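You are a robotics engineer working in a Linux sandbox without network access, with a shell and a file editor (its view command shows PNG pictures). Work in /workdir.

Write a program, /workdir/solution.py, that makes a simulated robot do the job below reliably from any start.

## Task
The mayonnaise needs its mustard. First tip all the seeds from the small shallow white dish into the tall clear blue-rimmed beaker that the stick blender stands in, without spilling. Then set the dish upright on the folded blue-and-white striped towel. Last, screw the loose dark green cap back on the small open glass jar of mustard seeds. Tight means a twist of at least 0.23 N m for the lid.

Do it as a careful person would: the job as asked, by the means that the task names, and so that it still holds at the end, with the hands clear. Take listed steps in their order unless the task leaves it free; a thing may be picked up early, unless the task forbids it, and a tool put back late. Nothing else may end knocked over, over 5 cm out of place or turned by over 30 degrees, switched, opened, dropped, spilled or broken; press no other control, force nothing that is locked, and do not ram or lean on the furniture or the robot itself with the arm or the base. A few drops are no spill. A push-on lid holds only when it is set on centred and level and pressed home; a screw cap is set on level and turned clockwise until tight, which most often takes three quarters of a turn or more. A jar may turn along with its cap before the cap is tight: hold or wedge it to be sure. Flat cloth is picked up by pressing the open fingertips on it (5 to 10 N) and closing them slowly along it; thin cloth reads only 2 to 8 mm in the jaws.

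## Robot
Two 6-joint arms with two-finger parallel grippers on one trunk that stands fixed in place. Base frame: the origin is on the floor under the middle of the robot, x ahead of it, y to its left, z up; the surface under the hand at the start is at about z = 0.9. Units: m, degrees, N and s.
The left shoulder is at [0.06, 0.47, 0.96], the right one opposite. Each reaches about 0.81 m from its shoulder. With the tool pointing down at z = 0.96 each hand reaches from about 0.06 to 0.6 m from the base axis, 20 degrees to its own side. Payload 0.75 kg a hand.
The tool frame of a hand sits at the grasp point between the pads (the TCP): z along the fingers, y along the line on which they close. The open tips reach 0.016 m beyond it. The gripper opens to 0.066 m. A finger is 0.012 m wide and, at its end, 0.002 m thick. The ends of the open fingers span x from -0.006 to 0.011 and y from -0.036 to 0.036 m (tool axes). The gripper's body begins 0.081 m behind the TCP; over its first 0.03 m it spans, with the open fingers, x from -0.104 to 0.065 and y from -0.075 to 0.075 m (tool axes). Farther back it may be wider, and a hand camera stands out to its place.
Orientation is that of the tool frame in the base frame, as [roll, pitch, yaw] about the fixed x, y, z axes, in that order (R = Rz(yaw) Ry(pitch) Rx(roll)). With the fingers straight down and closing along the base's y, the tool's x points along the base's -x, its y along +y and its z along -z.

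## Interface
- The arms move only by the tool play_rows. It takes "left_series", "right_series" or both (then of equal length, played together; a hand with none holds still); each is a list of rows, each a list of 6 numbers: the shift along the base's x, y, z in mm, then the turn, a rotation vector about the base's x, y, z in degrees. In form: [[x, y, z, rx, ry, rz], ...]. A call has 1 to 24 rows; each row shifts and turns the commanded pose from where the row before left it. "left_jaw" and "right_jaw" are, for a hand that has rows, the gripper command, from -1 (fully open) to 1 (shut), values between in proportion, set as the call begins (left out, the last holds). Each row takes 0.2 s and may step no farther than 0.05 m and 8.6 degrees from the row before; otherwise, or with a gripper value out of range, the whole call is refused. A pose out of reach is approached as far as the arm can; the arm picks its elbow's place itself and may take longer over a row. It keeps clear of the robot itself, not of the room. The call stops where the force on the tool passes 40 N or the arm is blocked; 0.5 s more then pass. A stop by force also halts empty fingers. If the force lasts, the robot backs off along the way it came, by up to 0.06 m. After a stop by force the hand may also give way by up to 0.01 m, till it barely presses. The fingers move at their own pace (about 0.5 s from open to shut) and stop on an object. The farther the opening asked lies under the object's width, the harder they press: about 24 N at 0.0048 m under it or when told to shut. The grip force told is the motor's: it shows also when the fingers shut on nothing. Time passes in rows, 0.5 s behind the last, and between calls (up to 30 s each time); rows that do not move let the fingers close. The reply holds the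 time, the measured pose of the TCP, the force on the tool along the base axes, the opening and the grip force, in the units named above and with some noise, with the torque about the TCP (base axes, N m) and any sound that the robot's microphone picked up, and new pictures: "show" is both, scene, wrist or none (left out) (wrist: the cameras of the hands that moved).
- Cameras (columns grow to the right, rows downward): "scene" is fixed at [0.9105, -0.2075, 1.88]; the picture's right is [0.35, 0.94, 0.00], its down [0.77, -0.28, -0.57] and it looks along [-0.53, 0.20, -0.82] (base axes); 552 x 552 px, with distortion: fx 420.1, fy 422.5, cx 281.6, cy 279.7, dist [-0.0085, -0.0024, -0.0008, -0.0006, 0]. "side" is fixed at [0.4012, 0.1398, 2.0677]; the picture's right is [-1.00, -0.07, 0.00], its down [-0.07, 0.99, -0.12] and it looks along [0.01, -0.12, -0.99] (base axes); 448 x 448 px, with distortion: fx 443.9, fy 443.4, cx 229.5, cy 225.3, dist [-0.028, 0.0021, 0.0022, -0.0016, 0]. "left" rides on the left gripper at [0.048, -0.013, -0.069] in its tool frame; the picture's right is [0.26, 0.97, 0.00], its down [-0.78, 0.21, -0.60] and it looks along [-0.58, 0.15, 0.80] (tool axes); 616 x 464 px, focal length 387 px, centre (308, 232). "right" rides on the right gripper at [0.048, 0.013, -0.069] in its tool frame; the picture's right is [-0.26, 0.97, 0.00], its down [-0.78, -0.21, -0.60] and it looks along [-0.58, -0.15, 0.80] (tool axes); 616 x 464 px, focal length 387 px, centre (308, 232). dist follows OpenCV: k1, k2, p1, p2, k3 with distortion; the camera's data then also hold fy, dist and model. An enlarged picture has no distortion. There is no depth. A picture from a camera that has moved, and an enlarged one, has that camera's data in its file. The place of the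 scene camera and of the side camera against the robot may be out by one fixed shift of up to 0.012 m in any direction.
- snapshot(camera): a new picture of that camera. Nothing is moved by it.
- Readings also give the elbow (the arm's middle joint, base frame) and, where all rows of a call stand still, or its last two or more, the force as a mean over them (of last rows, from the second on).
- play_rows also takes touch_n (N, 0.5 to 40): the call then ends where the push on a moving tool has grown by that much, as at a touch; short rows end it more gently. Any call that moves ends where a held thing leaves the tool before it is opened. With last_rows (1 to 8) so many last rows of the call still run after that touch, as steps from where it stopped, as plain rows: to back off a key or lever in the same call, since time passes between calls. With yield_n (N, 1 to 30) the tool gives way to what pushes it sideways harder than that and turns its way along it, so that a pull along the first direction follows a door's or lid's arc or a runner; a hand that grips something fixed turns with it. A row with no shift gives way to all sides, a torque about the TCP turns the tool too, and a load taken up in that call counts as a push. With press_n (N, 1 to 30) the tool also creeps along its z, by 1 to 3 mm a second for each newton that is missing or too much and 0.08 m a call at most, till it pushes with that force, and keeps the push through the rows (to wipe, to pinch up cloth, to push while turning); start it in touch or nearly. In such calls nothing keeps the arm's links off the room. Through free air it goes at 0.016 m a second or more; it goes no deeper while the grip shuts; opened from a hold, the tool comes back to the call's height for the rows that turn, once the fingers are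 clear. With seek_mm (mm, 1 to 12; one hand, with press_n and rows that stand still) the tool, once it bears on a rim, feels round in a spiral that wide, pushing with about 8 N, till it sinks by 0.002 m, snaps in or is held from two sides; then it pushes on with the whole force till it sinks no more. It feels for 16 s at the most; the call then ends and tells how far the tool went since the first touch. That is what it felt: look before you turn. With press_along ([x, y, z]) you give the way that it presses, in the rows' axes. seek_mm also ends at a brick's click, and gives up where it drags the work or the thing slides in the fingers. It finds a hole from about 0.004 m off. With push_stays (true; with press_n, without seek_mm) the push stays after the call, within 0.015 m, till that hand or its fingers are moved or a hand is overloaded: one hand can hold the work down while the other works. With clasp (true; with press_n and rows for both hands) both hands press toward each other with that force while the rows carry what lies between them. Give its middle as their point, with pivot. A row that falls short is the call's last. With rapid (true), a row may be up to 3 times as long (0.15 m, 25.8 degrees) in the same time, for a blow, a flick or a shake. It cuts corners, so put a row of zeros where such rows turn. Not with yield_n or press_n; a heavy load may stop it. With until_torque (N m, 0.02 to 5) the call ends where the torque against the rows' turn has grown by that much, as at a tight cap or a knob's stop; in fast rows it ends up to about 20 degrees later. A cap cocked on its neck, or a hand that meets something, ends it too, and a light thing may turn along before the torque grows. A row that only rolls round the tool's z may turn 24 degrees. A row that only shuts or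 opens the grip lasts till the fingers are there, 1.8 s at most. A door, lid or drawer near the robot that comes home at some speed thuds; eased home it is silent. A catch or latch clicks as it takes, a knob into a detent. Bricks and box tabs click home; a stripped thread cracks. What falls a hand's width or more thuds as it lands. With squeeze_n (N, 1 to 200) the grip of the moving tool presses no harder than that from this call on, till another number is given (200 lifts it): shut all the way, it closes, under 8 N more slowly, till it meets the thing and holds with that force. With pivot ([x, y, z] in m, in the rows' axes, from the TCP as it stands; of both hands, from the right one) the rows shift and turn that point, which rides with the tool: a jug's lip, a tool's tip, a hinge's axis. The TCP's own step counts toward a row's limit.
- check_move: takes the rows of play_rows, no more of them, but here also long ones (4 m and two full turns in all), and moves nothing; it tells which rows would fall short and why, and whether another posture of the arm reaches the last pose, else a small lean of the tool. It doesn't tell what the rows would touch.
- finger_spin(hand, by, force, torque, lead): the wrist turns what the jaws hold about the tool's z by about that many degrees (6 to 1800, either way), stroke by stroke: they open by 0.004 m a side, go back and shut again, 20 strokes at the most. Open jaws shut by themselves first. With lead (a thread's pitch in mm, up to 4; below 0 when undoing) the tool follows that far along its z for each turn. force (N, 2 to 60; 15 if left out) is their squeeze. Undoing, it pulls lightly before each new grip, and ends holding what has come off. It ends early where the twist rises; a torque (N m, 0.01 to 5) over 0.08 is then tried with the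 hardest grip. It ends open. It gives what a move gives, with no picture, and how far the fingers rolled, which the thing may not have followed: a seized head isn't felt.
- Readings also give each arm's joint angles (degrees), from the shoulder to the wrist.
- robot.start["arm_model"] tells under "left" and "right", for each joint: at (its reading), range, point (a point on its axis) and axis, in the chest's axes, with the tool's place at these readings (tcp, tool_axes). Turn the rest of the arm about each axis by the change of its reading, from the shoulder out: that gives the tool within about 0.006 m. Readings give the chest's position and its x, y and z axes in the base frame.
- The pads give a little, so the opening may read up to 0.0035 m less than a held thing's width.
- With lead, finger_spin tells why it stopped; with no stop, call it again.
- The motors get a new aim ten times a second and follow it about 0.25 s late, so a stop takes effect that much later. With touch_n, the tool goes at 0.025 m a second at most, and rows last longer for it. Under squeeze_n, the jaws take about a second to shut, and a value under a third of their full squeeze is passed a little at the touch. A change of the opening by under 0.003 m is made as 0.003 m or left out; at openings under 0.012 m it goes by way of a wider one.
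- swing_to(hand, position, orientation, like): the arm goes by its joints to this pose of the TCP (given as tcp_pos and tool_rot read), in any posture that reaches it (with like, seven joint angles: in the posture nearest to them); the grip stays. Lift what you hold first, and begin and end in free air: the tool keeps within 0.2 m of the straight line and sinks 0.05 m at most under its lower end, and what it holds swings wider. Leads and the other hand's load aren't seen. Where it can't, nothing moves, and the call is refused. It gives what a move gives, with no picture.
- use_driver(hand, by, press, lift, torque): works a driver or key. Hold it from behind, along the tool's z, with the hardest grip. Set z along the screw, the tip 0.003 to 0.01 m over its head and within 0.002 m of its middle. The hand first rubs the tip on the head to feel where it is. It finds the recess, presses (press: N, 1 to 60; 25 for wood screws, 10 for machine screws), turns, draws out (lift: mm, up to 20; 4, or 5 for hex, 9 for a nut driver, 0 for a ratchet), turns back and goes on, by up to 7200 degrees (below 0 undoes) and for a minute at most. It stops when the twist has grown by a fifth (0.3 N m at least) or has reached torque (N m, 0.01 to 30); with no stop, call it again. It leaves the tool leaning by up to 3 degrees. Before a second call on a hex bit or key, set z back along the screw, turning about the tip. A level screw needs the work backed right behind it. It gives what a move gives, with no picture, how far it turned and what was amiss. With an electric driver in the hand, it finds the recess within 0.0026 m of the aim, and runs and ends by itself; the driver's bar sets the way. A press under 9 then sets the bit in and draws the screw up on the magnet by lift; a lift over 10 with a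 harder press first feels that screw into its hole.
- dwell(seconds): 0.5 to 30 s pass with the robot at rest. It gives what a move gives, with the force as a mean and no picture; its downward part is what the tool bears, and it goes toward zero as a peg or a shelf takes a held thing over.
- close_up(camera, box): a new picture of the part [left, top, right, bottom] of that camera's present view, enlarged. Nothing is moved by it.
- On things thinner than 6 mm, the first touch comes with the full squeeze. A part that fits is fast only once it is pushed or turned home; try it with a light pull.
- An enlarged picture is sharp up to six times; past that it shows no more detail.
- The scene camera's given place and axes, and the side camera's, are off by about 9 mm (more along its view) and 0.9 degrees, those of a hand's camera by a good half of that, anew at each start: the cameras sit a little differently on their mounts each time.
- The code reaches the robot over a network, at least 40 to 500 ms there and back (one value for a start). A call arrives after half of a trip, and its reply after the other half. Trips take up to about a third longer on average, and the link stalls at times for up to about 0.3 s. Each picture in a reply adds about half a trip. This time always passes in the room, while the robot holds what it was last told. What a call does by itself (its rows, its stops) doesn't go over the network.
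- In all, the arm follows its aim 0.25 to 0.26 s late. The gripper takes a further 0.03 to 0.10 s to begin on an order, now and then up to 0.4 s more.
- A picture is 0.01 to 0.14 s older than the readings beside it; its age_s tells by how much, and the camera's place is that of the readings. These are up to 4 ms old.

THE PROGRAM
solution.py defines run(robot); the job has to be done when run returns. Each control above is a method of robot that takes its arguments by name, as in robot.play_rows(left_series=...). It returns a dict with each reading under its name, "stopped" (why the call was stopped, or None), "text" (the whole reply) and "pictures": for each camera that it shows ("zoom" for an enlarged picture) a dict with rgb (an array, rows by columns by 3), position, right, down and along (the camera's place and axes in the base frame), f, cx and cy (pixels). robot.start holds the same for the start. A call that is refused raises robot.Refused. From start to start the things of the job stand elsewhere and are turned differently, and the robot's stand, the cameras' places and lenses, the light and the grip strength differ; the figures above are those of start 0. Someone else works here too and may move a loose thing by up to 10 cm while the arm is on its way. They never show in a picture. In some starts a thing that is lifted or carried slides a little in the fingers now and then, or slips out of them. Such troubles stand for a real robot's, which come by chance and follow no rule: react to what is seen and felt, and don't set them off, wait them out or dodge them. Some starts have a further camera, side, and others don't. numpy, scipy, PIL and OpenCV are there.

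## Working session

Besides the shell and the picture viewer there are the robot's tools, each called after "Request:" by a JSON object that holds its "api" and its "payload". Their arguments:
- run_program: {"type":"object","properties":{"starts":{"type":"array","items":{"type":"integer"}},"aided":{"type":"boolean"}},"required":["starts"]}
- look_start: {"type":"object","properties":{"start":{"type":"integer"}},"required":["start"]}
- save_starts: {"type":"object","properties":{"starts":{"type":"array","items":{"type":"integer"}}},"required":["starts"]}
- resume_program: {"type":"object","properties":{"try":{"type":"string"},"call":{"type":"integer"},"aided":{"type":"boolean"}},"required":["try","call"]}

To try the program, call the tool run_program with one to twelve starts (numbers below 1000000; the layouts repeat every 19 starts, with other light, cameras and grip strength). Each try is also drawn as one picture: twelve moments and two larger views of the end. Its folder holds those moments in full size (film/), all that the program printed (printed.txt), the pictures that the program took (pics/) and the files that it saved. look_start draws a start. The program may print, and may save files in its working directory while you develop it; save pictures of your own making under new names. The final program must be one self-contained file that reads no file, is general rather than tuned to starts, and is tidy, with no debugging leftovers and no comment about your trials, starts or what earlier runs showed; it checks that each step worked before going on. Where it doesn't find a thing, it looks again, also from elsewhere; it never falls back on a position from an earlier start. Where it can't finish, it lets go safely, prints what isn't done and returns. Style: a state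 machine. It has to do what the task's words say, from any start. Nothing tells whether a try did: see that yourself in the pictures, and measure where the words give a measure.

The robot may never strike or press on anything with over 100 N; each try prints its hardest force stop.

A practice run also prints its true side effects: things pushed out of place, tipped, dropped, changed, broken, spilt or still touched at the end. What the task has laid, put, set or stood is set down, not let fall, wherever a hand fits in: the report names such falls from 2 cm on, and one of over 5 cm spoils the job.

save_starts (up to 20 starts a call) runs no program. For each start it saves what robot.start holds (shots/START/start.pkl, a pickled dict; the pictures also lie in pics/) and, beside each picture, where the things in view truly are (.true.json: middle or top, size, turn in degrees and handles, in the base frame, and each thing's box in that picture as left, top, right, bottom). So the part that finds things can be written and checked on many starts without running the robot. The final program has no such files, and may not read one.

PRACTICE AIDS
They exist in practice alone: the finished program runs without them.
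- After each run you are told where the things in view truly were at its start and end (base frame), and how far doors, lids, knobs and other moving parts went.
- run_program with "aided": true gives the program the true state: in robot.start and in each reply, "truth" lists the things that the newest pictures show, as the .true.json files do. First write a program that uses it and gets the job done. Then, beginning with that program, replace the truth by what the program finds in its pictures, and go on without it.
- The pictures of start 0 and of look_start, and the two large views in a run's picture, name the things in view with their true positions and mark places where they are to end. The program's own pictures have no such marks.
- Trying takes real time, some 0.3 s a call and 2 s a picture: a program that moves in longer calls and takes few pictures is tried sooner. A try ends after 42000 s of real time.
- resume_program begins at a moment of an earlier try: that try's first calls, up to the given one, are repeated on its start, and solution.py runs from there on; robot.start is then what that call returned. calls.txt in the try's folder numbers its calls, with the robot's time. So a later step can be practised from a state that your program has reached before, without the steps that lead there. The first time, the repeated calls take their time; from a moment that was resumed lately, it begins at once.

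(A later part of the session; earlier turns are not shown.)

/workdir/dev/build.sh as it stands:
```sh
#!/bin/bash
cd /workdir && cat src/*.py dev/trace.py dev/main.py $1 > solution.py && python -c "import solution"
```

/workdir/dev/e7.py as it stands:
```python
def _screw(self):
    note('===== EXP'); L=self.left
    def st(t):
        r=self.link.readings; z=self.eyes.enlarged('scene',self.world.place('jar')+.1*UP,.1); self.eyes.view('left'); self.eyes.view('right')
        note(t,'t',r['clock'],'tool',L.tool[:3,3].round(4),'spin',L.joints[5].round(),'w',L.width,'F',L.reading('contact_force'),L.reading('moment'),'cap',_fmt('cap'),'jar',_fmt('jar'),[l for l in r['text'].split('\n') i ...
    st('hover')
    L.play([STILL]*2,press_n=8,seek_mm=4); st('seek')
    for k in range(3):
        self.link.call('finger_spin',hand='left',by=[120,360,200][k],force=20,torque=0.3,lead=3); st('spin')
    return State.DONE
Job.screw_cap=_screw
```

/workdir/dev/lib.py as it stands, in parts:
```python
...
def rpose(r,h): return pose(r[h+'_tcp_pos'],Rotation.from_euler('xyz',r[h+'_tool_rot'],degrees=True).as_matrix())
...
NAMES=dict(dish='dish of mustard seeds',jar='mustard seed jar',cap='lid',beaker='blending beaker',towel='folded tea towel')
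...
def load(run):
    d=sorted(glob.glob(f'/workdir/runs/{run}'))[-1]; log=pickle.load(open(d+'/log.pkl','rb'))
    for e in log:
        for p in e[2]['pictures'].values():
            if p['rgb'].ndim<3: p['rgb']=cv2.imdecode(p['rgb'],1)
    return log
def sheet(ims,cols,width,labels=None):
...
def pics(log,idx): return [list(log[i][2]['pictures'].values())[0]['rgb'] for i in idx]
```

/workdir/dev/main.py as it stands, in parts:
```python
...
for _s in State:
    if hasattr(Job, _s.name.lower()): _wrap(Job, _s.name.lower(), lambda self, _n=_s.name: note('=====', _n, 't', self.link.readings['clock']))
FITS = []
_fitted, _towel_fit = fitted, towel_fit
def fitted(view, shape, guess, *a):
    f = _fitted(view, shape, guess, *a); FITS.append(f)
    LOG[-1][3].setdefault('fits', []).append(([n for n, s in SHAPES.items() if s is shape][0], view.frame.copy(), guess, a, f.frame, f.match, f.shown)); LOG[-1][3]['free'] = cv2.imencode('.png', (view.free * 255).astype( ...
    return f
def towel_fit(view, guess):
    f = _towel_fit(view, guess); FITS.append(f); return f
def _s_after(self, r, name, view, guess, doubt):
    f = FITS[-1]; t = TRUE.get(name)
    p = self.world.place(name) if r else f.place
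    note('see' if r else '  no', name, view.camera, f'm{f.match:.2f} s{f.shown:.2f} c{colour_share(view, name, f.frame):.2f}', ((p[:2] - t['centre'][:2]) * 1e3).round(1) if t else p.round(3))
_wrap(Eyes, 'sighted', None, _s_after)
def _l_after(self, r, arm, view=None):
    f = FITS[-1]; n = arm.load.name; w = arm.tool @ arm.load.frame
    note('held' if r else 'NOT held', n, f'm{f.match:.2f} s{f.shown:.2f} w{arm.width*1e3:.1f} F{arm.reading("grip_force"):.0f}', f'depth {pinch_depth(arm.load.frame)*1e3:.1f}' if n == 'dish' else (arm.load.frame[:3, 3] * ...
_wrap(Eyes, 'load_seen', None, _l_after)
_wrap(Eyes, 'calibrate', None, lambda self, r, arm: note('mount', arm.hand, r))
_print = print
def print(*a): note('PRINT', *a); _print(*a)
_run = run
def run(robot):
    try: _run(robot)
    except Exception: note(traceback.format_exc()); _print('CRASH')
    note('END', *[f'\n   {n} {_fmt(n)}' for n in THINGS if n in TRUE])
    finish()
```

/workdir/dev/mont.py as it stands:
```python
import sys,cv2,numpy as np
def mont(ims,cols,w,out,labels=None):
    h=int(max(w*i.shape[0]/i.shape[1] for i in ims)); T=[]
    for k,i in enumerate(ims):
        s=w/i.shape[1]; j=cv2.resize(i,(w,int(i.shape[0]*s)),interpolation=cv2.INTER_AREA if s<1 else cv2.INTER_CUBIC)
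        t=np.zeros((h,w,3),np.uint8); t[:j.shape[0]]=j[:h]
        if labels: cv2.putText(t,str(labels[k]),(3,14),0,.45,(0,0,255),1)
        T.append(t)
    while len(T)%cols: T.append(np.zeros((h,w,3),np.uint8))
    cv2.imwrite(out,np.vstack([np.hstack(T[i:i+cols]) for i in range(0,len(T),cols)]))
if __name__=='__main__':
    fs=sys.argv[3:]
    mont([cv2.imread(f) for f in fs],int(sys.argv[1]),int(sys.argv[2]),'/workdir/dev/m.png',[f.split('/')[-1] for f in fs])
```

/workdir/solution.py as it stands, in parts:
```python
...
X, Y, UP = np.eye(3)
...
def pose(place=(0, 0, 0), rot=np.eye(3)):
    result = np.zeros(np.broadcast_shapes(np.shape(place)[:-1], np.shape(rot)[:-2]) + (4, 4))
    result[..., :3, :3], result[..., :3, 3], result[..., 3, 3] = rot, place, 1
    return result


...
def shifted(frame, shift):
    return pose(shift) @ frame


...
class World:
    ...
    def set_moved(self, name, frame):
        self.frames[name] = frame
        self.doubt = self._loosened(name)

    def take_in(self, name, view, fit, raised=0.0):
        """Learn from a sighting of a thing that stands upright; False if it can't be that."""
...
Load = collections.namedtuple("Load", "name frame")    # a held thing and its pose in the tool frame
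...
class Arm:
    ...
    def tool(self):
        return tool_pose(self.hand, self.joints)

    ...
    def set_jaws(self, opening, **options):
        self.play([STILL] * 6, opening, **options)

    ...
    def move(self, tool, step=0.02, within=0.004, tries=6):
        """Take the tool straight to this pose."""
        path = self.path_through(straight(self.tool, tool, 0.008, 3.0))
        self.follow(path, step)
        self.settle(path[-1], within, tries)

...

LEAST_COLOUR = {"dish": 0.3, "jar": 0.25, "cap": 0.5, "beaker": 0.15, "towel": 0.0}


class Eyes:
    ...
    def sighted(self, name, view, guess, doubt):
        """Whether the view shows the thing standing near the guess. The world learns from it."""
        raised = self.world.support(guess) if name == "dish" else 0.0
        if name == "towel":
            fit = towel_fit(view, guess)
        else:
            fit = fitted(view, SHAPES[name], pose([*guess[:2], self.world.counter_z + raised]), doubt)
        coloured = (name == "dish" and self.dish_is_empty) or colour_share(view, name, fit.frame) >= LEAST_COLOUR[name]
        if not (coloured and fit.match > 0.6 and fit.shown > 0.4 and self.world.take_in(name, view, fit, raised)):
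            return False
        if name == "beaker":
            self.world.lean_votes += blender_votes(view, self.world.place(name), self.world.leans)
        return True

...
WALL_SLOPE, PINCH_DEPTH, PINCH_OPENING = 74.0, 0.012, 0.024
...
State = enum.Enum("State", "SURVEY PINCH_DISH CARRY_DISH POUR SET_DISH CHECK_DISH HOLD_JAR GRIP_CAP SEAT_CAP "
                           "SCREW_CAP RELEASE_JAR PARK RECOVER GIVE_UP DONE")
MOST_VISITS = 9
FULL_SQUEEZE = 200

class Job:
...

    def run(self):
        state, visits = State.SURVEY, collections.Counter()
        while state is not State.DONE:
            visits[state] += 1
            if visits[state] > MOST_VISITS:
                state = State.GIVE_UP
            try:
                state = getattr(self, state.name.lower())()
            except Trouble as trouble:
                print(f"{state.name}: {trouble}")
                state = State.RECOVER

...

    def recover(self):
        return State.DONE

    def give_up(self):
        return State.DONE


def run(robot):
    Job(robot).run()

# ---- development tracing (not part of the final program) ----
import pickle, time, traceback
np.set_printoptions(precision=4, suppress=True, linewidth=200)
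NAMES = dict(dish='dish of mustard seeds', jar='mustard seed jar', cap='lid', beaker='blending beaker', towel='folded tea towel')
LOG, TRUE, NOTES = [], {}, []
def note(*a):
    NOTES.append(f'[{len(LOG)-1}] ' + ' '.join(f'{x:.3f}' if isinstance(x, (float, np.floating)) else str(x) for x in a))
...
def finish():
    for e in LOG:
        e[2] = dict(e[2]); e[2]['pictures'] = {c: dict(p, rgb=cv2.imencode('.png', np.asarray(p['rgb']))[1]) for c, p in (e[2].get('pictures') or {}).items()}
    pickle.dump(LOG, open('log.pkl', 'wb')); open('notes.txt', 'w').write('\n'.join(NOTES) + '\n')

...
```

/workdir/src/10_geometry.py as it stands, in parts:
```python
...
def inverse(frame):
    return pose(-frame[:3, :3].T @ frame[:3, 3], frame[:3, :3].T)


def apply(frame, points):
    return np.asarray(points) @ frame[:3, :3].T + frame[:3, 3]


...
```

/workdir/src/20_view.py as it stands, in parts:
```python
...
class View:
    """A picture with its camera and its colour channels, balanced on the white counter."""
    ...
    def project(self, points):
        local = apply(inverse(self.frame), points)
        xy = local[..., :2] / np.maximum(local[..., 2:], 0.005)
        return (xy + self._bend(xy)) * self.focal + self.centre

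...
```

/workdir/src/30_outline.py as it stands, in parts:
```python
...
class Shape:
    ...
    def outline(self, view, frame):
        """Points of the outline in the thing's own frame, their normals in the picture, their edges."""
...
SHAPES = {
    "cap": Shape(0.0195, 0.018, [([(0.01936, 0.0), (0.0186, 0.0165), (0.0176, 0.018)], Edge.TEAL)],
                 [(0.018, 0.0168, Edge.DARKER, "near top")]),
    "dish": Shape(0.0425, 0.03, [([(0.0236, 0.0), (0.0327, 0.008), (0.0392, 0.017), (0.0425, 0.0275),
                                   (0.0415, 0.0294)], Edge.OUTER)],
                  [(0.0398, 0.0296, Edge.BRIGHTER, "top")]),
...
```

View /workdir/dev/m.png

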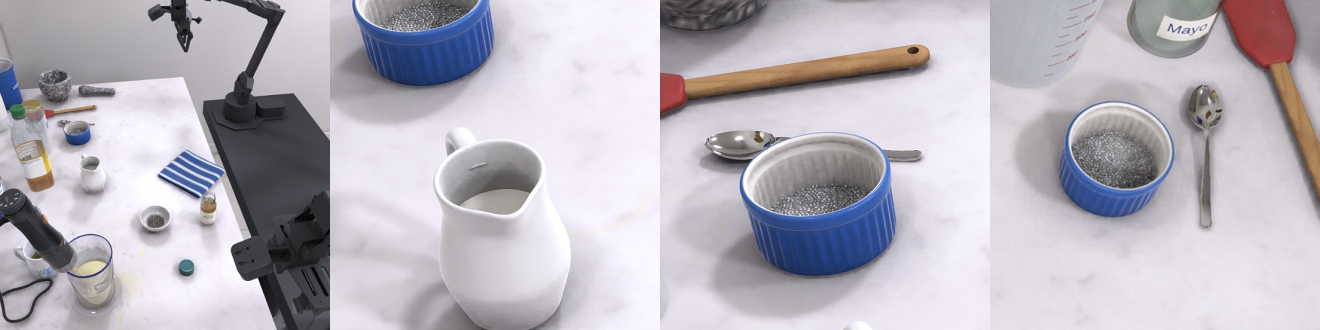

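```bash
cd /workdir && python - <<'E'
import re
def sub(f,a,b):
    s=open(f).read(); assert s.count(a)==1,(f,a,s.count(a)); open(f,'w').write(s.replace(a,b))
open('dev/ed.py','w').write('''def sub(f,a,b):
    import glob
    f=glob.glob('/workdir/src/'+f+'*')[0] if f[0].isdigit() else f
    s=open(f).read(); assert s.count(a)==1,(f,a,s.count(a)); open(f,'w').write(s.replace(a,b))
def redef(f,name,new):
    """replace a def (method or function) by new text"""
    import glob,re
    f=glob.glob('/workdir/src/'+f+'*')[0]; L=open(f).read().split('\\n')
    i=[k for k,l in enumerate(L) if re.match(r'\\s*def '+name+r'\\(',l)]; assert len(i)==1,(name,i); i=i[0]
    ind=len(L[i])-len(L[i].lstrip()); j=i+1
    while j<len(L) and (not L[j].strip() or len(L[j])-len(L[j].lstrip())>ind): j+=1
    while not L[j-1].strip(): j-=1
    new=new.strip('\\n').split('\\n') if new.strip() else []
    if not new:
        while not L[i-1].strip(): i-=1
    open(f,'w').write('\\n'.join(L[:i]+new+L[j:]))
''')
exec(open('dev/ed.py').read())
sub('70','''LEAST_COLOUR = {"dish": 0.3, "jar": 0.25, "cap": 0.5, "beaker": 0.15, "towel": 0.0}
''','''LEAST_COLOUR = {"dish": 0.3, "jar": 0.25, "cap": 0.5, "beaker": 0.15, "towel": 0.0}
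FIRST_MATCH = {"dish": 0.85, "jar": 0.7, "cap": 0.8, "beaker": 0.65, "towel": 0.8}
''')
sub('70','''        if not (coloured and fit.match > 0.6 and fit.shown > 0.4 and self.world.take_in(name, view, fit, raised)):
''','''        alike = fit.match > (0.6 if name in self.world.frames else FIRST_MATCH[name])
        if not (coloured and alike and fit.shown > 0.4 and self.world.take_in(name, view, fit, raised)):
''')
redef('80','recover','''
    def recover(self):
        for arm in self.arms.values():
            if arm.load is not None and arm.width < 0.0015:
                name, last = arm.load.name, arm.tool @ arm.load.frame
                arm.load = None
                self.world.set_moved(name, pose([*last[:2, 3], self.world.counter_z]))
            if arm.load is None and arm.tool[2, 3] < self.world.counter_z + 0.08:
                arm.set_jaws(max(arm.width, PINCH_OPENING))
                arm.move(shifted(arm.tool, 0.05 * UP), 0.012, tries=0)
        if not self.dish_is_set:
            return State.PINCH_DISH if self.dish_arm.load is None else State.GIVE_UP
        if self.right.load is None:
            return State.HOLD_JAR
        return State.GRIP_CAP if self.left.load is None else State.GIVE_UP
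''')
sub('80','''    def run(self):
        state, visits = State.SURVEY, collections.Counter()
''','''    def run(self):
        state, visits = FIRST_STATE, collections.Counter()
''')
sub('80','MOST_VISITS = 9\n','FIRST_STATE, MOST_VISITS = State.SURVEY, 9\n')
sub('dev/main.py',"lambda self, _n=_s.name: note('=====', _n, 't', self.link.readings['clock']))","lambda self, _n=_s.name: (note('=====', _n, 't', self.link.readings['clock']), _checkpoint(self, _n)))")
sub('dev/main.py',"FITS = []\n",'''FITS = []
CHECK = {}
def _checkpoint(job, name):
    d = dict(state=name, world=job.world.__dict__, true=TRUE, readings={k: v for k, v in job.link.readings.items() if k not in ('pictures', 'truth')},
             arms={h: {k: (tuple(v) if isinstance(v, tuple) else v) for k, v in a.__dict__.items() if k not in ('link', 'world')} for h, a in job.arms.items()},
             job={k: v for k, v in job.__dict__.items() if not isinstance(v, (Link, World, Arm, Eyes)) and k != 'arms'}, dish_arm=job.dish_arm.hand,
             eyes={k: v for k, v in job.eyes.__dict__.items() if k not in ('link', 'world', 'arms', 'fixed')}, cams=list(job.eyes.fixed))
    CHECK[len(LOG) - 1] = pickle.dumps(d)
def _restore(robot, blob):
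    global FIRST_STATE
    d = pickle.loads(blob)
    class R:
        Refused = robot.Refused
        def __getattr__(s, k): return getattr(robot, k)
    r = R(); r.start = dict(d['readings'], pictures={c: robot.snapshot(camera=c)['pictures'][c] for c in d['cams'] + ['left']})
    r.start['pictures']['right'] = r.start['pictures']['left']
    job = Job(r); job.world.__dict__.update(d['world']); job.__dict__.update(d['job']); job.eyes.__dict__.update(d['eyes']); TRUE.update(d['true'])
    for h, a in job.arms.items():
        a.__dict__.update(d['arms'][h]); a.load = a.load and Load(*a.load)
    job.dish_arm = job.arms[d['dish_arm']]; FIRST_STATE = State[d['state']]
    note('RESUMED; extra calls', len(d['cams']) + 1)
    return job
BLOB = None
''')
sub('dev/main.py',"    try: _run(robot)\n","    try: _restore(robot, BLOB).run() if BLOB else _run(robot)\n")
sub('dev/main.py',"    finish()","    finish(); pickle.dump(CHECK, open('check.pkl', 'wb'))")
open('dev/resume.py','w').write('''import sys,pickle,glob,base64,zlib
d=sorted(glob.glob('/workdir/runs/'+sys.argv[1]))[-1]; C=pickle.load(open(d+'/check.pkl','rb'))
ks=[k for k,b in C.items() if pickle.loads(b)['state']==sys.argv[2]]; k=ks[int(sys.argv[3]) if len(sys.argv)>3 else 0]
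open('/workdir/solution.py','a').write(f"\\nimport base64,zlib\\nBLOB=zlib.decompress(base64.b64decode({base64.b64encode(zlib.compress(C[k]))!r}))\\n"); print(d.split('/')[-1],'call',k,'of',ks)
''')
E
dev/build.sh dev/e7.py
```

```text
(no output)
```

Request:
{"api": "run_program", "payload": {"starts": [3,8,1], "aided": true}}

```text
start 3: the program ran to its end; ended at 213 s after 165 calls; force stops 0; side effects: mustard seed jar is still touched; picture: runs/010_start3/film.png
truly, at the start (base frame, m): dish of mustard seeds middle [0.478, 0.094, 0.915], turned -9.0 degrees; blending beaker middle [0.643, 0.278, 0.977], turned -90.0 degrees; folded tea towel middle [0.337, -0.087, 0.908], turned 43.0 degrees; mustard seed jar middle [0.334, 0.106, 0.95], turned 172.0 degrees; lid middle [0.42, 0.25, 0.909], turned -90.0 degrees; top drawer middle [0.479, 0.365, 0.78], slid to 0.0 (shut 0.0, open 0.475); blender turbo key middle [0.695, 0.296, 1.203], slid to -0.0 (shut 0.0, open 0.002); blender shaft middle [0.67, 0.287, 1.0], turned -70.0 degrees; blender on key middle [0.701, 0.298, 1.227], slid to -0.0 (shut 0.0, open 0.002); stick blender middle [0.719, 0.304, 1.171], turned -70.0 degrees; pestle middle [0.63, -0.62, 0.919], turned -10.0 degrees
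truly, at the end (base frame, m): dish of mustard seeds middle [0.332, -0.088, 0.932], turned 28.0 degrees; blending beaker middle [0.643, 0.278, 0.977], turned -90.0 degrees; folded tea towel middle [0.337, -0.087, 0.908], turned 43.0 degrees; mustard seed jar middle [0.381, 0.147, 0.95], turned 176.0 degrees; lid middle [0.42, 0.25, 0.909], turned -90.0 degrees; top drawer middle [0.479, 0.365, 0.78], slid to 0.0 (shut 0.0, open 0.475); blender shaft middle [0.67, 0.287, 1.0], turned -70.0 degrees; milk jug middle [0.652, -0.093, 0.95], turned -70.0 degrees; flowered cup middle [0.778, 0.191, 0.943], turned -70.0 degrees; second drawer middle [0.479, 0.365, 0.636], slid to 0.0 (shut 0.0, open 0.475); stick blender middle [0.719, 0.304, 1.171], turned -70.0 degrees; blender turbo key middle [0.696, 0.296, 1.203], slid to -0.0 (shut 0.0, open 0.002); blender on key middle [0.701, 0.298, 1.227], slid to -0.0 (shut 0.0, open 0.002)
truly, parts that move: top drawer slides from 0 (shut) to 475 (open) mm: 0 at the start, 0 to 0 on the way, 0 at the end; blender turbo key slides from 0 (shut) to 2 (open) mm: -0 at the start, -0 to -0 on the way, -0 at the end; blender on key slides from 0 (shut) to 2 (open) mm: -0 at the start, -0 to -0 on the way, -0 at the end; speed dial turns from 0 (shut) to 160 (open) degrees: 0 at the start, 0 to 0 on the way, 0 at the end; socket switch turns from -9 (shut) to 9 (open) degrees: 9 at the start, 9 to 9 on the way, 9 at the end; second drawer slides from 0 (shut) to 475 (open) mm: 0 at the start, 0 to 0 on the way, 0 at the end; double base unit drawer slides from 0 (shut) to 475 (open) mm: 0 at the start, 0 to 0 on the way, 0 at the end
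GRIP_CAP: the jar is nowhere to be seen
CRASH

start 8: the program ran to its end; ended at 227 s after 135 calls; force stops 0; side effects: mustard seed jar is still touched; picture: runs/010_start8/film.png
truly, at the start (base frame, m): dish of mustard seeds middle [0.493, 0.084, 0.915], turned 0.0 degrees; blending beaker middle [0.643, 0.228, 0.977], turned -90.0 degrees; folded tea towel middle [0.375, -0.107, 0.908], turned 155.0 degrees; mustard seed jar middle [0.337, 0.128, 0.95], turned 21.0 degrees; lid middle [0.42, 0.2, 0.909], turned -90.0 degrees
truly, at the end (base frame, m): dish of mustard seeds middle [0.375, -0.103, 0.932], turned 103.0 degrees; blending beaker middle [0.643, 0.228, 0.977], turned -90.0 degrees; folded tea towel middle [0.378, -0.085, 0.908], turned 154.0 degrees; mustard seed jar middle [0.349, 0.187, 0.95], turned 21.0 degrees; lid middle [0.42, 0.2, 0.909], turned -90.0 degrees; blender shaft middle [0.67, 0.237, 1.0], turned -70.0 degrees; stick blender middle [0.719, 0.254, 1.171], turned -70.0 degrees; flowered cup middle [0.778, 0.141, 0.943], turned -70.0 degrees; blender turbo key middle [0.695, 0.246, 1.203], slid to -0.0 (shut 0.0, open 0.002); milk jug middle [0.652, -0.143, 0.95], turned -70.0 degrees; blender on key middle [0.701, 0.248, 1.227], slid to -0.0 (shut 0.0, open 0.002)
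truly, parts that move: blender turbo key slides from 0 (shut) to 2 (open) mm: -0 at the start, -0 to -0 on the way, -0 at the end; blender on key slides from 0 (shut) to 2 (open) mm: -0 at the start, -0 to -0 on the way, -0 at the end; speed dial turns from 0 (shut) to 160 (open) degrees: 0 at the start, 0 to 0 on the way, 0 at the end; socket switch turns from -9 (shut) to 9 (open) degrees: 9 at the start, 9 to 9 on the way, 9 at the end; top drawer slides from 0 (shut) to 475 (open) mm: 0 at the start, 0 to 0 on the way, 0 at the end; second drawer slides from 0 (shut) to 475 (open) mm: 0 at the start, 0 to 0 on the way, 0 at the end
GRIP_CAP: the jar is nowhere to be seen
CRASH

start 1: the program ran to its end; ended at 63 s after 43 calls; force stops 0; side effects: seed dish is still touched; picture: runs/010_start1/film.png
truly, at the start (base frame, m): dish of mustard seeds middle [0.455, 0.104, 0.915], turned 178.0 degrees; blending beaker middle [0.643, 0.228, 0.977], turned -90.0 degrees; folded tea towel middle [0.482, -0.12, 0.908], turned -8.0 degrees; mustard seed jar middle [0.288, 0.015, 0.95], turned -153.0 degrees; lid middle [0.42, 0.2, 0.909], turned -90.0 degrees
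truly, at the end (base frame, m): dish of mustard seeds middle [0.457, 0.102, 0.917], turned 177.0 degrees; blending beaker middle [0.643, 0.228, 0.977], turned -90.0 degrees; folded tea towel middle [0.482, -0.12, 0.908], turned -8.0 degrees; mustard seed jar middle [0.288, 0.015, 0.95], turned -153.0 degrees; lid middle [0.42, 0.2, 0.909], turned -90.0 degrees; blender shaft middle [0.67, 0.237, 1.0], turned -70.0 degrees; milk jug middle [0.652, -0.143, 0.95], turned -70.0 degrees; flowered cup middle [0.778, 0.141, 0.943], turned -70.0 degrees; stick blender middle [0.719, 0.254, 1.171], turned -70.0 degrees; blender turbo key middle [0.695, 0.246, 1.203], slid to -0.0 (shut 0.0, open 0.002); blender on key middle [0.701, 0.248, 1.227], slid to -0.0 (shut 0.0, open 0.002); blender cord middle [0.809, 0.331, 0.957]
truly, parts that move: blender turbo key slides from 0 (shut) to 2 (open) mm: -0 at the start, -0 to -0 on the way, -0 at the end; blender on key slides from 0 (shut) to 2 (open) mm: -0 at the start, -0 to -0 on the way, -0 at the end; speed dial turns from 0 (shut) to 160 (open) degrees: 0 at the start, 0 to 0 on the way, 0 at the end; socket switch turns from -9 (shut) to 9 (open) degrees: 9 at the start, 9 to 9 on the way, 9 at the end; double base unit drawer slides from 0 (shut) to 475 (open) mm: 0 at the start, 0 to 0 on the way, 0 at the end; top drawer slides from 0 (shut) to 475 (open) mm: 0 at the start, 0 to 0 on the way, 0 at the end; second drawer slides from 0 (shut) to 475 (open) mm: 0 at the start, 0 to 0 on the way, 0 at the end
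PINCH_DISH: the dish doesn't show in the left hand
```

```bash
cd /workdir && for s in 3 8 1; do echo "#### $s"; awk '/PINCH_DISH t/{f=1} f' runs/010_start$s/notes.txt | grep -v '^  File\|^    ' | cut -c1-150 | head -75; done
```

```text
#### 3
[30] ===== PINCH_DISH t 24.700
[32] see dish left m0.99 s1.00 c0.99 [ 0.6 -4.1]
[34] see dish left m0.95 s0.81 c0.97 [ 2.  -5.2]
[37] see dish left m0.90 s0.74 c0.93 [ 2.4 -5.8]
[41] held dish m0.91 s0.27 w7.4 F33 depth 9.5 [0.483 0.086 0.912] tilt 4 | [0.479, 0.095, 0.917] yaw -6 tilt 4
[41] ===== CARRY_DISH t 43.900
[43] held dish m0.96 s0.26 w7.4 F33 depth 10.1 [0.48  0.089 0.935] tilt 4 | [0.477, 0.095, 0.938] yaw -7 tilt 3
[45] held dish m0.84 s0.28 w7.4 F33 depth 15.1 [0.481 0.089 1.066] tilt 4 | [0.477, 0.094, 1.067] yaw -8 tilt 1
[47] held dish m0.81 s0.29 w7.4 F33 depth 16.5 [0.529 0.143 1.106] tilt 6 | [0.525, 0.148, 1.107] yaw 20 tilt 2
[49] held dish m0.84 s0.29 w7.4 F33 depth 17.6 [0.595 0.224 1.106] tilt 6 | [0.592, 0.23, 1.105] yaw 62 tilt 2
[49] ===== POUR t 57.600
[51] held dish m0.84 s0.28 w7.4 F33 depth 19.3 [0.596 0.222 1.109] tilt 27 | [0.593, 0.228, 1.107] yaw 63 tilt 21
[53] held dish m0.82 s0.28 w7.4 F33 depth 20.4 [0.602 0.229 1.117] tilt 51 | [0.598, 0.233, 1.115] yaw 64 tilt 45
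[55] NOT held dish m0.61 s0.37 w6.5 F33 depth 20.4 [0.606 0.239 1.119] tilt 75 | [0.603, 0.242, 1.117] yaw 63 tilt 67
[57] NOT held dish m0.51 s0.55 w6.2 F33 depth 20.4 [0.615 0.253 1.128] tilt 98 | [0.611, 0.256, 1.128] yaw 167 tilt 90
[59] NOT held dish m0.49 s0.49 w6.2 F33 depth 20.4 [0.625 0.268 1.126] tilt 123 | [0.621, 0.271, 1.127] yaw -120 tilt 114
[61] ===== SET_DISH t 84.800
[62] held dish m0.87 s0.27 w3.6 F33 depth 6.1 [0.596 0.218 1.083] tilt 13 | [0.589, 0.225, 1.086] yaw 60 tilt 3
[63]   no towel scene m-0.00 s0.00 c0.00 [-140.8   15.8]
[64] see towel side m0.91 s0.99 c0.72 [-0.4 -3.4]
[67] held dish m0.95 s0.27 w3.6 F33 depth 5.3 [ 0.337 -0.091  0.967] tilt 2 | [0.332, -0.085, 0.971] yaw 28 tilt 11
[68]   no towel left m0.79 s0.09 c0.76 [11.8 -6.9]
[69] see towel scene m0.95 s0.69 c0.61 [ 0.2 -3.2]
[73] ===== CHECK_DISH t 101.300
[76] see dish left m0.94 s1.00 c0.00 [ 2.6 -3.8]
[79] see towel scene m0.68 s0.97 c0.34 [ 0.9 -2.7]
[79] ===== HOLD_JAR t 113.600
[81] see jar right m0.72 s0.98 c0.48 [-5.7 10.7]
[85]   no jar right m0.65 s0.37 c0.73 [4.5 1. ]
[85]   no jar right m0.70 s0.34 c0.00 [12.   6.7]
[87] see jar scene m0.88 s1.00 c0.83 [ 3.2 -3.1]
[87] ===== HOLD_JAR t 128.400
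[89] see jar right m0.75 s1.00 c0.42 [ 3. -0.]
[91]   no jar right m0.69 s0.33 c0.86 [ 6.7 -5.5]
[91]   no jar right m0.59 s0.41 c0.00 [60.4 35.4]
[91]   no jar right m0.51 s0.26 c0.00 [128.8 109.4]
[93]   no jar scene m0.89 s1.00 c0.93 [4.5 3.6]
[95] see jar side m0.73 s1.00 c0.78 [ 2.8 -0.8]
[97] see jar right m0.83 s0.51 c1.00 [ -1.7 -11.1]
[107] ===== GRIP_CAP t 165.600
[109]   no jar left m0.89 s0.61 c0.06 [3.5 0.8]
[109]   no jar left m0.89 s0.62 c0.06 [3.4 0.8]
[111]   no jar scene m0.96 s0.53 c0.00 [4.  1.5]
[113]   no jar side m0.68 s0.07 c0.00 [-10.8  -6.6]
[115]   no jar left m0.85 s0.55 c0.00 [ 5.2 -1.6]
[117]   no jar scene m0.96 s0.53 c0.00 [3.2 0.4]
[119]   no jar side m0.95 s0.26 c0.00 [ 0.4 -3.2]
[121] see jar left m0.85 s0.55 c0.71 [ 2.6 -1. ]
[123]   no jar left m0.93 s0.55 c0.00 [ 1.5 -0.3]
[125]   no jar scene m0.95 s0.52 c0.00 [3.8 1.1]
[127]   no jar side m0.22 s0.39 c0.00 [  4.2 -29.6]
[129]   no jar left m0.89 s0.55 c0.00 [ 4.7 -2.5]
[131]   no jar scene m0.95 s0.52 c0.00 [4.2 2.4]
[133]   no jar side m0.92 s0.27 c0.00 [ 1.3 -3.1]
[135] see jar left m0.82 s0.55 c0.78 [ 2.7 -1.2]
[137]   no jar left m0.90 s0.62 c0.00 [ 3.2 -0.3]
[139]   no jar scene m0.95 s0.52 c0.00 [4.3 1.9]
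[141]   no jar side m0.23 s0.28 c0.00 [  3.4 -28.9]
[143]   no jar left m0.87 s0.52 c0.00 [ 5.4 -4.2]
[145]   no jar scene m0.97 s0.52 c0.00 [4.1 1.2]
[147]   no jar side m0.95 s0.26 c0.00 [ 1.4 -3. ]
[149]   no jar left m0.88 s0.54 c0.22 [ 6.  -0.9]
[151]   no jar scene m0.95 s0.52 c0.00 [4.2 1.5]
[153]   no jar side m0.95 s0.26 c0.00 [ 2.  -2.9]
[155]   no jar left m0.87 s0.15 c0.00 [ 3.8 -6. ]
[157]   no jar scene m0.93 s0.52 c0.00 [ 3.8 -0.3]
[159]   no jar side m0.97 s0.26 c0.00 [ 1.5 -2.8]
[161]   no jar left m0.00 s0.00 c0.00 [ 2.7 -1.2]
[163]   no jar scene m0.95 s0.52 c0.00 [4.3 1.4]
[165]   no jar side m0.94 s0.26 c0.00 [ 1.5 -2.9]
[165] PRINT GRIP_CAP: the jar is nowhere to be seen
[165] ===== RECOVER t 211.700
[165] ===== GRIP_CAP t 211.700
[165] Traceback (most recent call last):
KeyError: 'jar'
#### 8
[30] ===== PINCH_DISH t 33.600
[32] see dish left m0.98 s1.00 c0.98 [0.6 2. ]
[34] see dish left m0.94 s0.78 c0.98 [0.7 1.9]
[37] see dish left m0.85 s0.75 c0.98 [0.7 1.9]
[41] held dish m0.86 s0.45 w7.7 F23 depth 10.5 [0.495 0.086 0.915] tilt 4 | [0.494, 0.085, 0.916] yaw 2 tilt 2
[41] ===== CARRY_DISH t 54.600
[43] held dish m0.89 s0.45 w7.7 F23 depth 10.2 [0.493 0.086 0.938] tilt 4 | [0.492, 0.085, 0.939] yaw 2 tilt 1
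[45] held dish m0.85 s0.46 w7.7 F23 depth 7.6 [0.493 0.084 1.055] tilt 3 | [0.492, 0.083, 1.057] yaw 1 tilt 2
[47] held dish m0.78 s0.60 w3.4 F23 depth 4.3 [0.531 0.115 1.101] tilt 2 | [0.529, 0.114, 1.101] yaw 18 tilt 5
[49] held dish m0.78 s0.64 w3.4 F23 depth -1.3 [0.601 0.179 1.097] tilt 3 | [0.599, 0.177, 1.099] yaw 57 tilt 5
[49] ===== POUR t 70.100
[51] held dish m0.72 s0.62 w3.2 F23 depth 0.0 [0.603 0.177 1.102] tilt 17 | [0.603, 0.175, 1.103] yaw 58 tilt 23
[53] held dish m0.70 s0.61 w2.6 F23 depth 3.3 [0.606 0.179 1.108] tilt 44 | [0.604, 0.177, 1.11] yaw 53 tilt 46
[55] held dish m0.84 s0.60 w2.6 F23 depth -19.1 [0.608 0.179 1.117] tilt 45 | [0.608, 0.184, 1.121] yaw 46 tilt 70
[57] held dish m0.80 s0.60 w2.1 F23 depth -17.9 [0.612 0.2   1.131] tilt 57 | [0.613, 0.197, 1.131] yaw -62 tilt 93
[59] held dish m0.75 s0.61 w2.1 F23 depth -18.2 [0.622 0.217 1.136] tilt 78 | [0.623, 0.213, 1.136] yaw -106 tilt 117
[61] ===== SET_DISH t 100.200
[62] held dish m0.78 s0.60 w2.1 F23 depth -22.3 [0.598 0.176 1.08 ] tilt 42 | [0.598, 0.174, 1.081] yaw 53 tilt 10
[63] see towel scene m0.98 s0.99 c0.72 [ 2.7 -0.5]
[68] held dish m0.79 s0.61 w1.9 F23 depth -20.0 [ 0.378 -0.106  0.973] tilt 2 | [0.378, -0.105, 0.97] yaw 110 tilt 46
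[69]   no towel left m0.84 s0.05 c0.96 [15.  52.4]
[70] see towel scene m0.97 s0.65 c0.74 [ 2.5 -0.6]
[76] ===== CHECK_DISH t 130.800
[79] see dish left m0.98 s1.00 c0.00 [0.7 0.7]
[82] see towel scene m0.70 s0.95 c0.28 [  0.4 -19.1]
[82] ===== HOLD_JAR t 145.000
[85] see jar right m0.72 s1.00 c0.50 [-0.8  0.8]
[89]   no jar right m0.77 s0.26 c0.00 [-1.9 12.4]
[91] see jar scene m0.90 s1.00 c0.95 [-0.6  0.7]
[93] see jar right m0.75 s0.47 c1.00 [-1.3  0.1]
[105] ===== GRIP_CAP t 195.500
[107]   no jar left m0.73 s0.32 c0.00 [-1.   2.4]
[109]   no jar scene m0.96 s0.27 c0.00 [-1.7  2.6]
[111]   no jar side m0.67 s0.30 c0.00 [-0.2  0.8]
[113]   no jar left m0.98 s0.22 c0.00 [2.4 1.7]
[115]   no jar scene m0.95 s0.26 c0.00 [-1.7  2.5]
[117]   no jar side m0.66 s0.29 c0.00 [-0.4  0.8]
[119]   no jar left m1.00 s0.05 c0.00 [1.3 1.7]
[121]   no jar scene m0.93 s0.27 c0.00 [-0.5  0.4]
[123]   no jar side m0.66 s0.26 c0.00 [-0.8  1. ]
[125]   no jar left m0.95 s0.38 c0.00 [2.6 2.4]
[125]   no jar left m0.46 s0.44 c0.00 [2.2 4.3]
[127]   no jar scene m0.97 s0.26 c0.00 [-1.4  2. ]
[129]   no jar side m0.66 s0.26 c0.00 [-0.5  0.9]
[131]   no jar left m0.00 s0.00 c0.00 [-1.8  0.7]
[133]   no jar scene m0.97 s0.26 c0.00 [-1.5  2. ]
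[135]   no jar side m0.67 s0.26 c0.00 [-0.6  0.8]
[135] PRINT GRIP_CAP: the jar is nowhere to be seen
[135] ===== RECOVER t 223.400
[135] ===== GRIP_CAP t 223.400
[135] Traceback (most recent call last):
KeyError: 'jar'

[135] END 
   dish [0.375, -0.103, 0.932] yaw 103 tilt 0 
   jar [0.349, 0.187, 0.95] yaw 21 tilt 1 
   cap [0.42, 0.2, 0.909] yaw -90 tilt 0 
   beaker [0.643, 0.228, 0.977] yaw -90 tilt 0 
   towel [0.378, -0.085, 0.908] yaw 154 tilt 0
#### 1
[29] ===== PINCH_DISH t 35.500
[31] see dish left m0.99 s1.00 c0.99 [5.  1.3]
[33] see dish left m0.94 s0.79 c0.96 [7.1 0.9]
[36] see dish left m0.91 s0.72 c0.97 [7.5 0.3]
[43] NOT held dish m0.97 s0.20 w2.9 F33 depth 11.5 [0.464 0.104 0.917] tilt 0 | [0.457, 0.102, 0.917] yaw 177 tilt 4
[43] PRINT PINCH_DISH: the dish doesn't show in the left hand
[43] ===== RECOVER t 62.600
[43] ===== GIVE_UP t 62.600
[43] END 
   dish [0.457, 0.102, 0.917] yaw 177 tilt 4 
   jar [0.288, 0.015, 0.95] yaw -153 tilt 0 
   cap [0.42, 0.2, 0.909] yaw -90 tilt 0 
   beaker [0.643, 0.228, 0.977] yaw -90 tilt 0 
   towel [0.482, -0.12, 0.908] yaw -8 tilt 0
```

```bash
cd /workdir && cat >> dev/lib.py <<'E'
def overlay(log,i,k=-1,mask=True):
    e=log[i]; p=list(e[2]['pictures'].values())[0]; im=p['rgb'].copy()
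    if 'fits' not in e[3]: return im
    n,vf,g,a,fr,m,s=e[3]['fits'][k]; v=View(p); v.frame=vf
    if mask:
        free=cv2.imdecode(e[3]['free'],0); im[cv2.Canny(free,50,100)>0]=(0,255,255)
    pts,_,ed=SHAPES[n].outline(v,fr)
    for u,ee in zip(v.project(apply(fr,pts))[::2],ed[::2]): cv2.circle(im,tuple(np.clip(u,-999,9999).astype(int).tolist()),2,(255,0,0) if ee<2 else (0,200,0),-1)
    return im
E
cat > dev/ov.py <<'E'
# usage: ov.py cols width run:i,j,k run:i,j
exec(open('/workdir/dev/lib.py').read())
ims,lab=[],[]
for a in sys.argv[3:]:
    r,ii=a.split(':'); log=load(r)
    for i in ii.split(','):
        raw=i.endswith('r'); i=int(i.rstrip('r')); ims.append(pics(log,[i])[0] if raw else overlay(log,i)); lab.append(f"{r.split('start')[1]}:{i}")
sheet(ims,int(sys.argv[1]),int(sys.argv[2]),lab)
E
python dev/ov.py 4 380 010_start3:41,49,53,55,57,59,62,67 010_start8:41,45,47,49,53,57,62 010_start1:43 2>&1 | tail
```

```text
(no output)
```

View /workdir/dev/m.png

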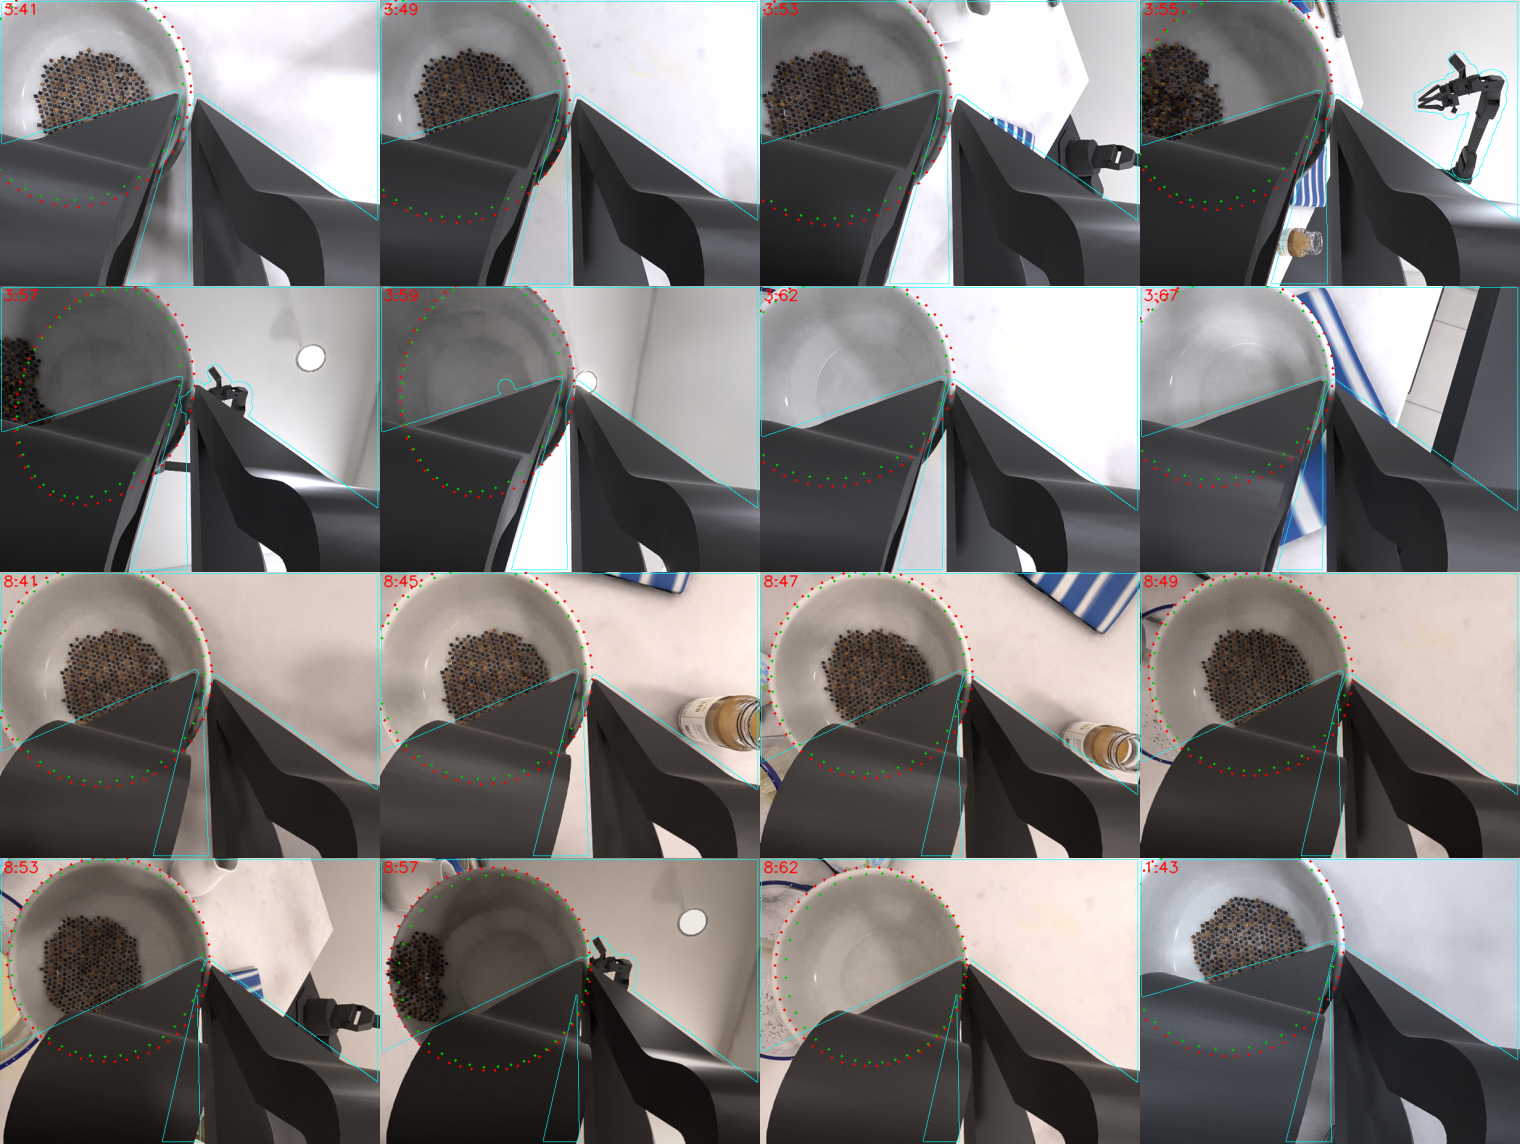

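```bash
cd /workdir && cat > dev/slide.py <<'E'
exec(open('/workdir/dev/lib.py').read())
def things(r):
    t=r.get('truth') or []
    if isinstance(t,dict): t=t.get('things') or [x for v in t.values() for x in (v['things'] if isinstance(v,dict) else v)]
    return t
if __name__=='__main__':
  for a in sys.argv[2:]:
    log=load(a); print(a); last=None
    for i,(c,k,r,x) in enumerate(log):
        if 'left_tcp_pos' in r: last=r
        for t in things(r):
            if t['name']==NAMES[sys.argv[1]] and last['left_grip_force']>10:
                T=rpose(last,'left'); print(i,last['clock'],'w',last['left_width'],(apply(inverse(T),t['centre'])*1e3).round(1),'g',(-T[2,:3]).round(2),'tilt',t.get('tilt')); t0=t; break
  print(t0)
E
python dev/slide.py dish 010_start3 010_start8 2>&1 | tail -40
```

```text
69 92.7 w 0.0036 [ -5.8 -37.2  19.7] g [-0.66  0.25  0.71] tilt 11
70 95.5 w 0.0036 [ -6.4 -37.6  19.8] g [-0.64  0.26  0.73] tilt 9
71 97.3 w 0.0036 [ -6.3 -38.2  19.9] g [-0.64  0.26  0.73] tilt 9
010_start8
40 54.6 w 0.0077 [ -7.2 -33.3  25.6] g [-0.58  0.26  0.77] tilt 2
41 54.6 w 0.0077 [ -7.2 -33.3  25.6] g [-0.58  0.26  0.77] tilt 2
42 57.6 w 0.0077 [ -8.1 -32.8  25.7] g [-0.58  0.25  0.77] tilt 1
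43 57.6 w 0.0077 [ -7.6 -33.   25. ] g [-0.58  0.25  0.77] tilt 1
44 61.4 w 0.0077 [ -9.5 -35.1  25.6] g [-0.58  0.19  0.79] tilt 2
45 61.4 w 0.0077 [ -9.5 -35.1  25.6] g [-0.58  0.19  0.79] tilt 2
46 65.6 w 0.0034 [-11.3 -34.6  30.6] g [-0.56  0.17  0.81] tilt 5
47 65.6 w 0.0034 [-11.3 -34.6  30.6] g [-0.56  0.17  0.81] tilt 5
48 70.1 w 0.0034 [ -9.6 -35.4  29. ] g [-0.56  0.15  0.82] tilt 5
49 70.1 w 0.0034 [ -9.6 -35.4  29. ] g [-0.56  0.15  0.82] tilt 5
50 74.2 w 0.0032 [-11.3 -36.5  31.1] g [-0.65 -0.16  0.74] tilt 23
51 74.2 w 0.0032 [-11.3 -36.5  31.1] g [-0.65 -0.16  0.74] tilt 23
52 78.6 w 0.0026 [-12.9 -36.7  33.1] g [-0.67 -0.52  0.53] tilt 46
53 78.6 w 0.0026 [-13.2 -37.2  32.2] g [-0.67 -0.52  0.53] tilt 46
54 82.9 w 0.0026 [-14.7 -38.8  33.3] g [-0.57 -0.79  0.23] tilt 70
55 82.9 w 0.0026 [-14.7 -38.8  33.3] g [-0.57 -0.79  0.23] tilt 70
56 87.8 w 0.0021 [-18.8 -41.7  33.5] g [-0.36 -0.93 -0.11] tilt 93
57 87.8 w 0.0021 [-18.8 -41.7  33.5] g [-0.36 -0.93 -0.11] tilt 93
58 92.2 w 0.0021 [-19.1 -44.3  33.2] g [-0.11 -0.9  -0.43] tilt 117
59 92.2 w 0.0021 [-19.1 -44.3  33.2] g [-0.11 -0.9  -0.43] tilt 117
60 98.7 w 0.0021 [-13.6 -35.5  29.7] g [-0.55  0.1   0.83] tilt 10
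61 100.2 w 0.0021 [-12.5 -35.4  29.8] g [-0.53  0.14  0.83] tilt 10
62 100.2 w 0.0021 [-13.  -35.2  30.7] g [-0.53  0.14  0.83] tilt 10
63 100.2 w 0.0021 [-13.  -35.2  30.7] g [-0.53  0.14  0.83] tilt 10
64 107.2 w 0.0019 [-11.6 -34.5  33.7] g [0.55 0.27 0.79] tilt 70
65 112.8 w 0.0019 [-10.8 -35.1  32.5] g [-0.25 -0.61  0.75] tilt 54
66 114.6 w 0.0019 [-11.5 -34.9  31.7] g [-0.4  -0.55  0.73] tilt 48
67 116.7 w 0.0019 [-11.4 -34.9  31.4] g [-0.41 -0.53  0.74] tilt 46
68 116.7 w 0.0019 [-11.4 -34.9  31.4] g [-0.41 -0.53  0.74] tilt 46
69 116.7 w 0.0019 [-11.7 -34.1  31.9] g [-0.41 -0.53  0.74] tilt 46
70 116.7 w 0.0019 [-11.7 -34.1  31.9] g [-0.41 -0.53  0.74] tilt 46
71 120.7 w 0.0026 [ -8.4 -36.8  27.6] g [-0.39 -0.55  0.74] tilt 40
72 122.5 w 0.003 [ -7.5 -37.9  25.5] g [-0.39 -0.54  0.75] tilt 36
73 124.5 w 0.0035 [ -5.6 -38.8  22.8] g [-0.38 -0.55  0.74] tilt 33
74 126.4 w 0.0048 [ -2.2 -39.6  18.2] g [-0.39 -0.54  0.74] tilt 25
{'name': 'dish of mustard seeds', 'centre': [0.38, -0.093, 0.94], 'size': [0.085, 0.083, 0.03], 'yaw': 105.0, 'tilt': 25, 'foot_top_z': [0.902, 0.977]}
```

```bash
cd /workdir && python dev/ov.py 4 380 010_start3:81,85,97,109,111,121 010_start8:85,89,93,107,109,113 2>&1 | tail
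```

```text
(no output)
```

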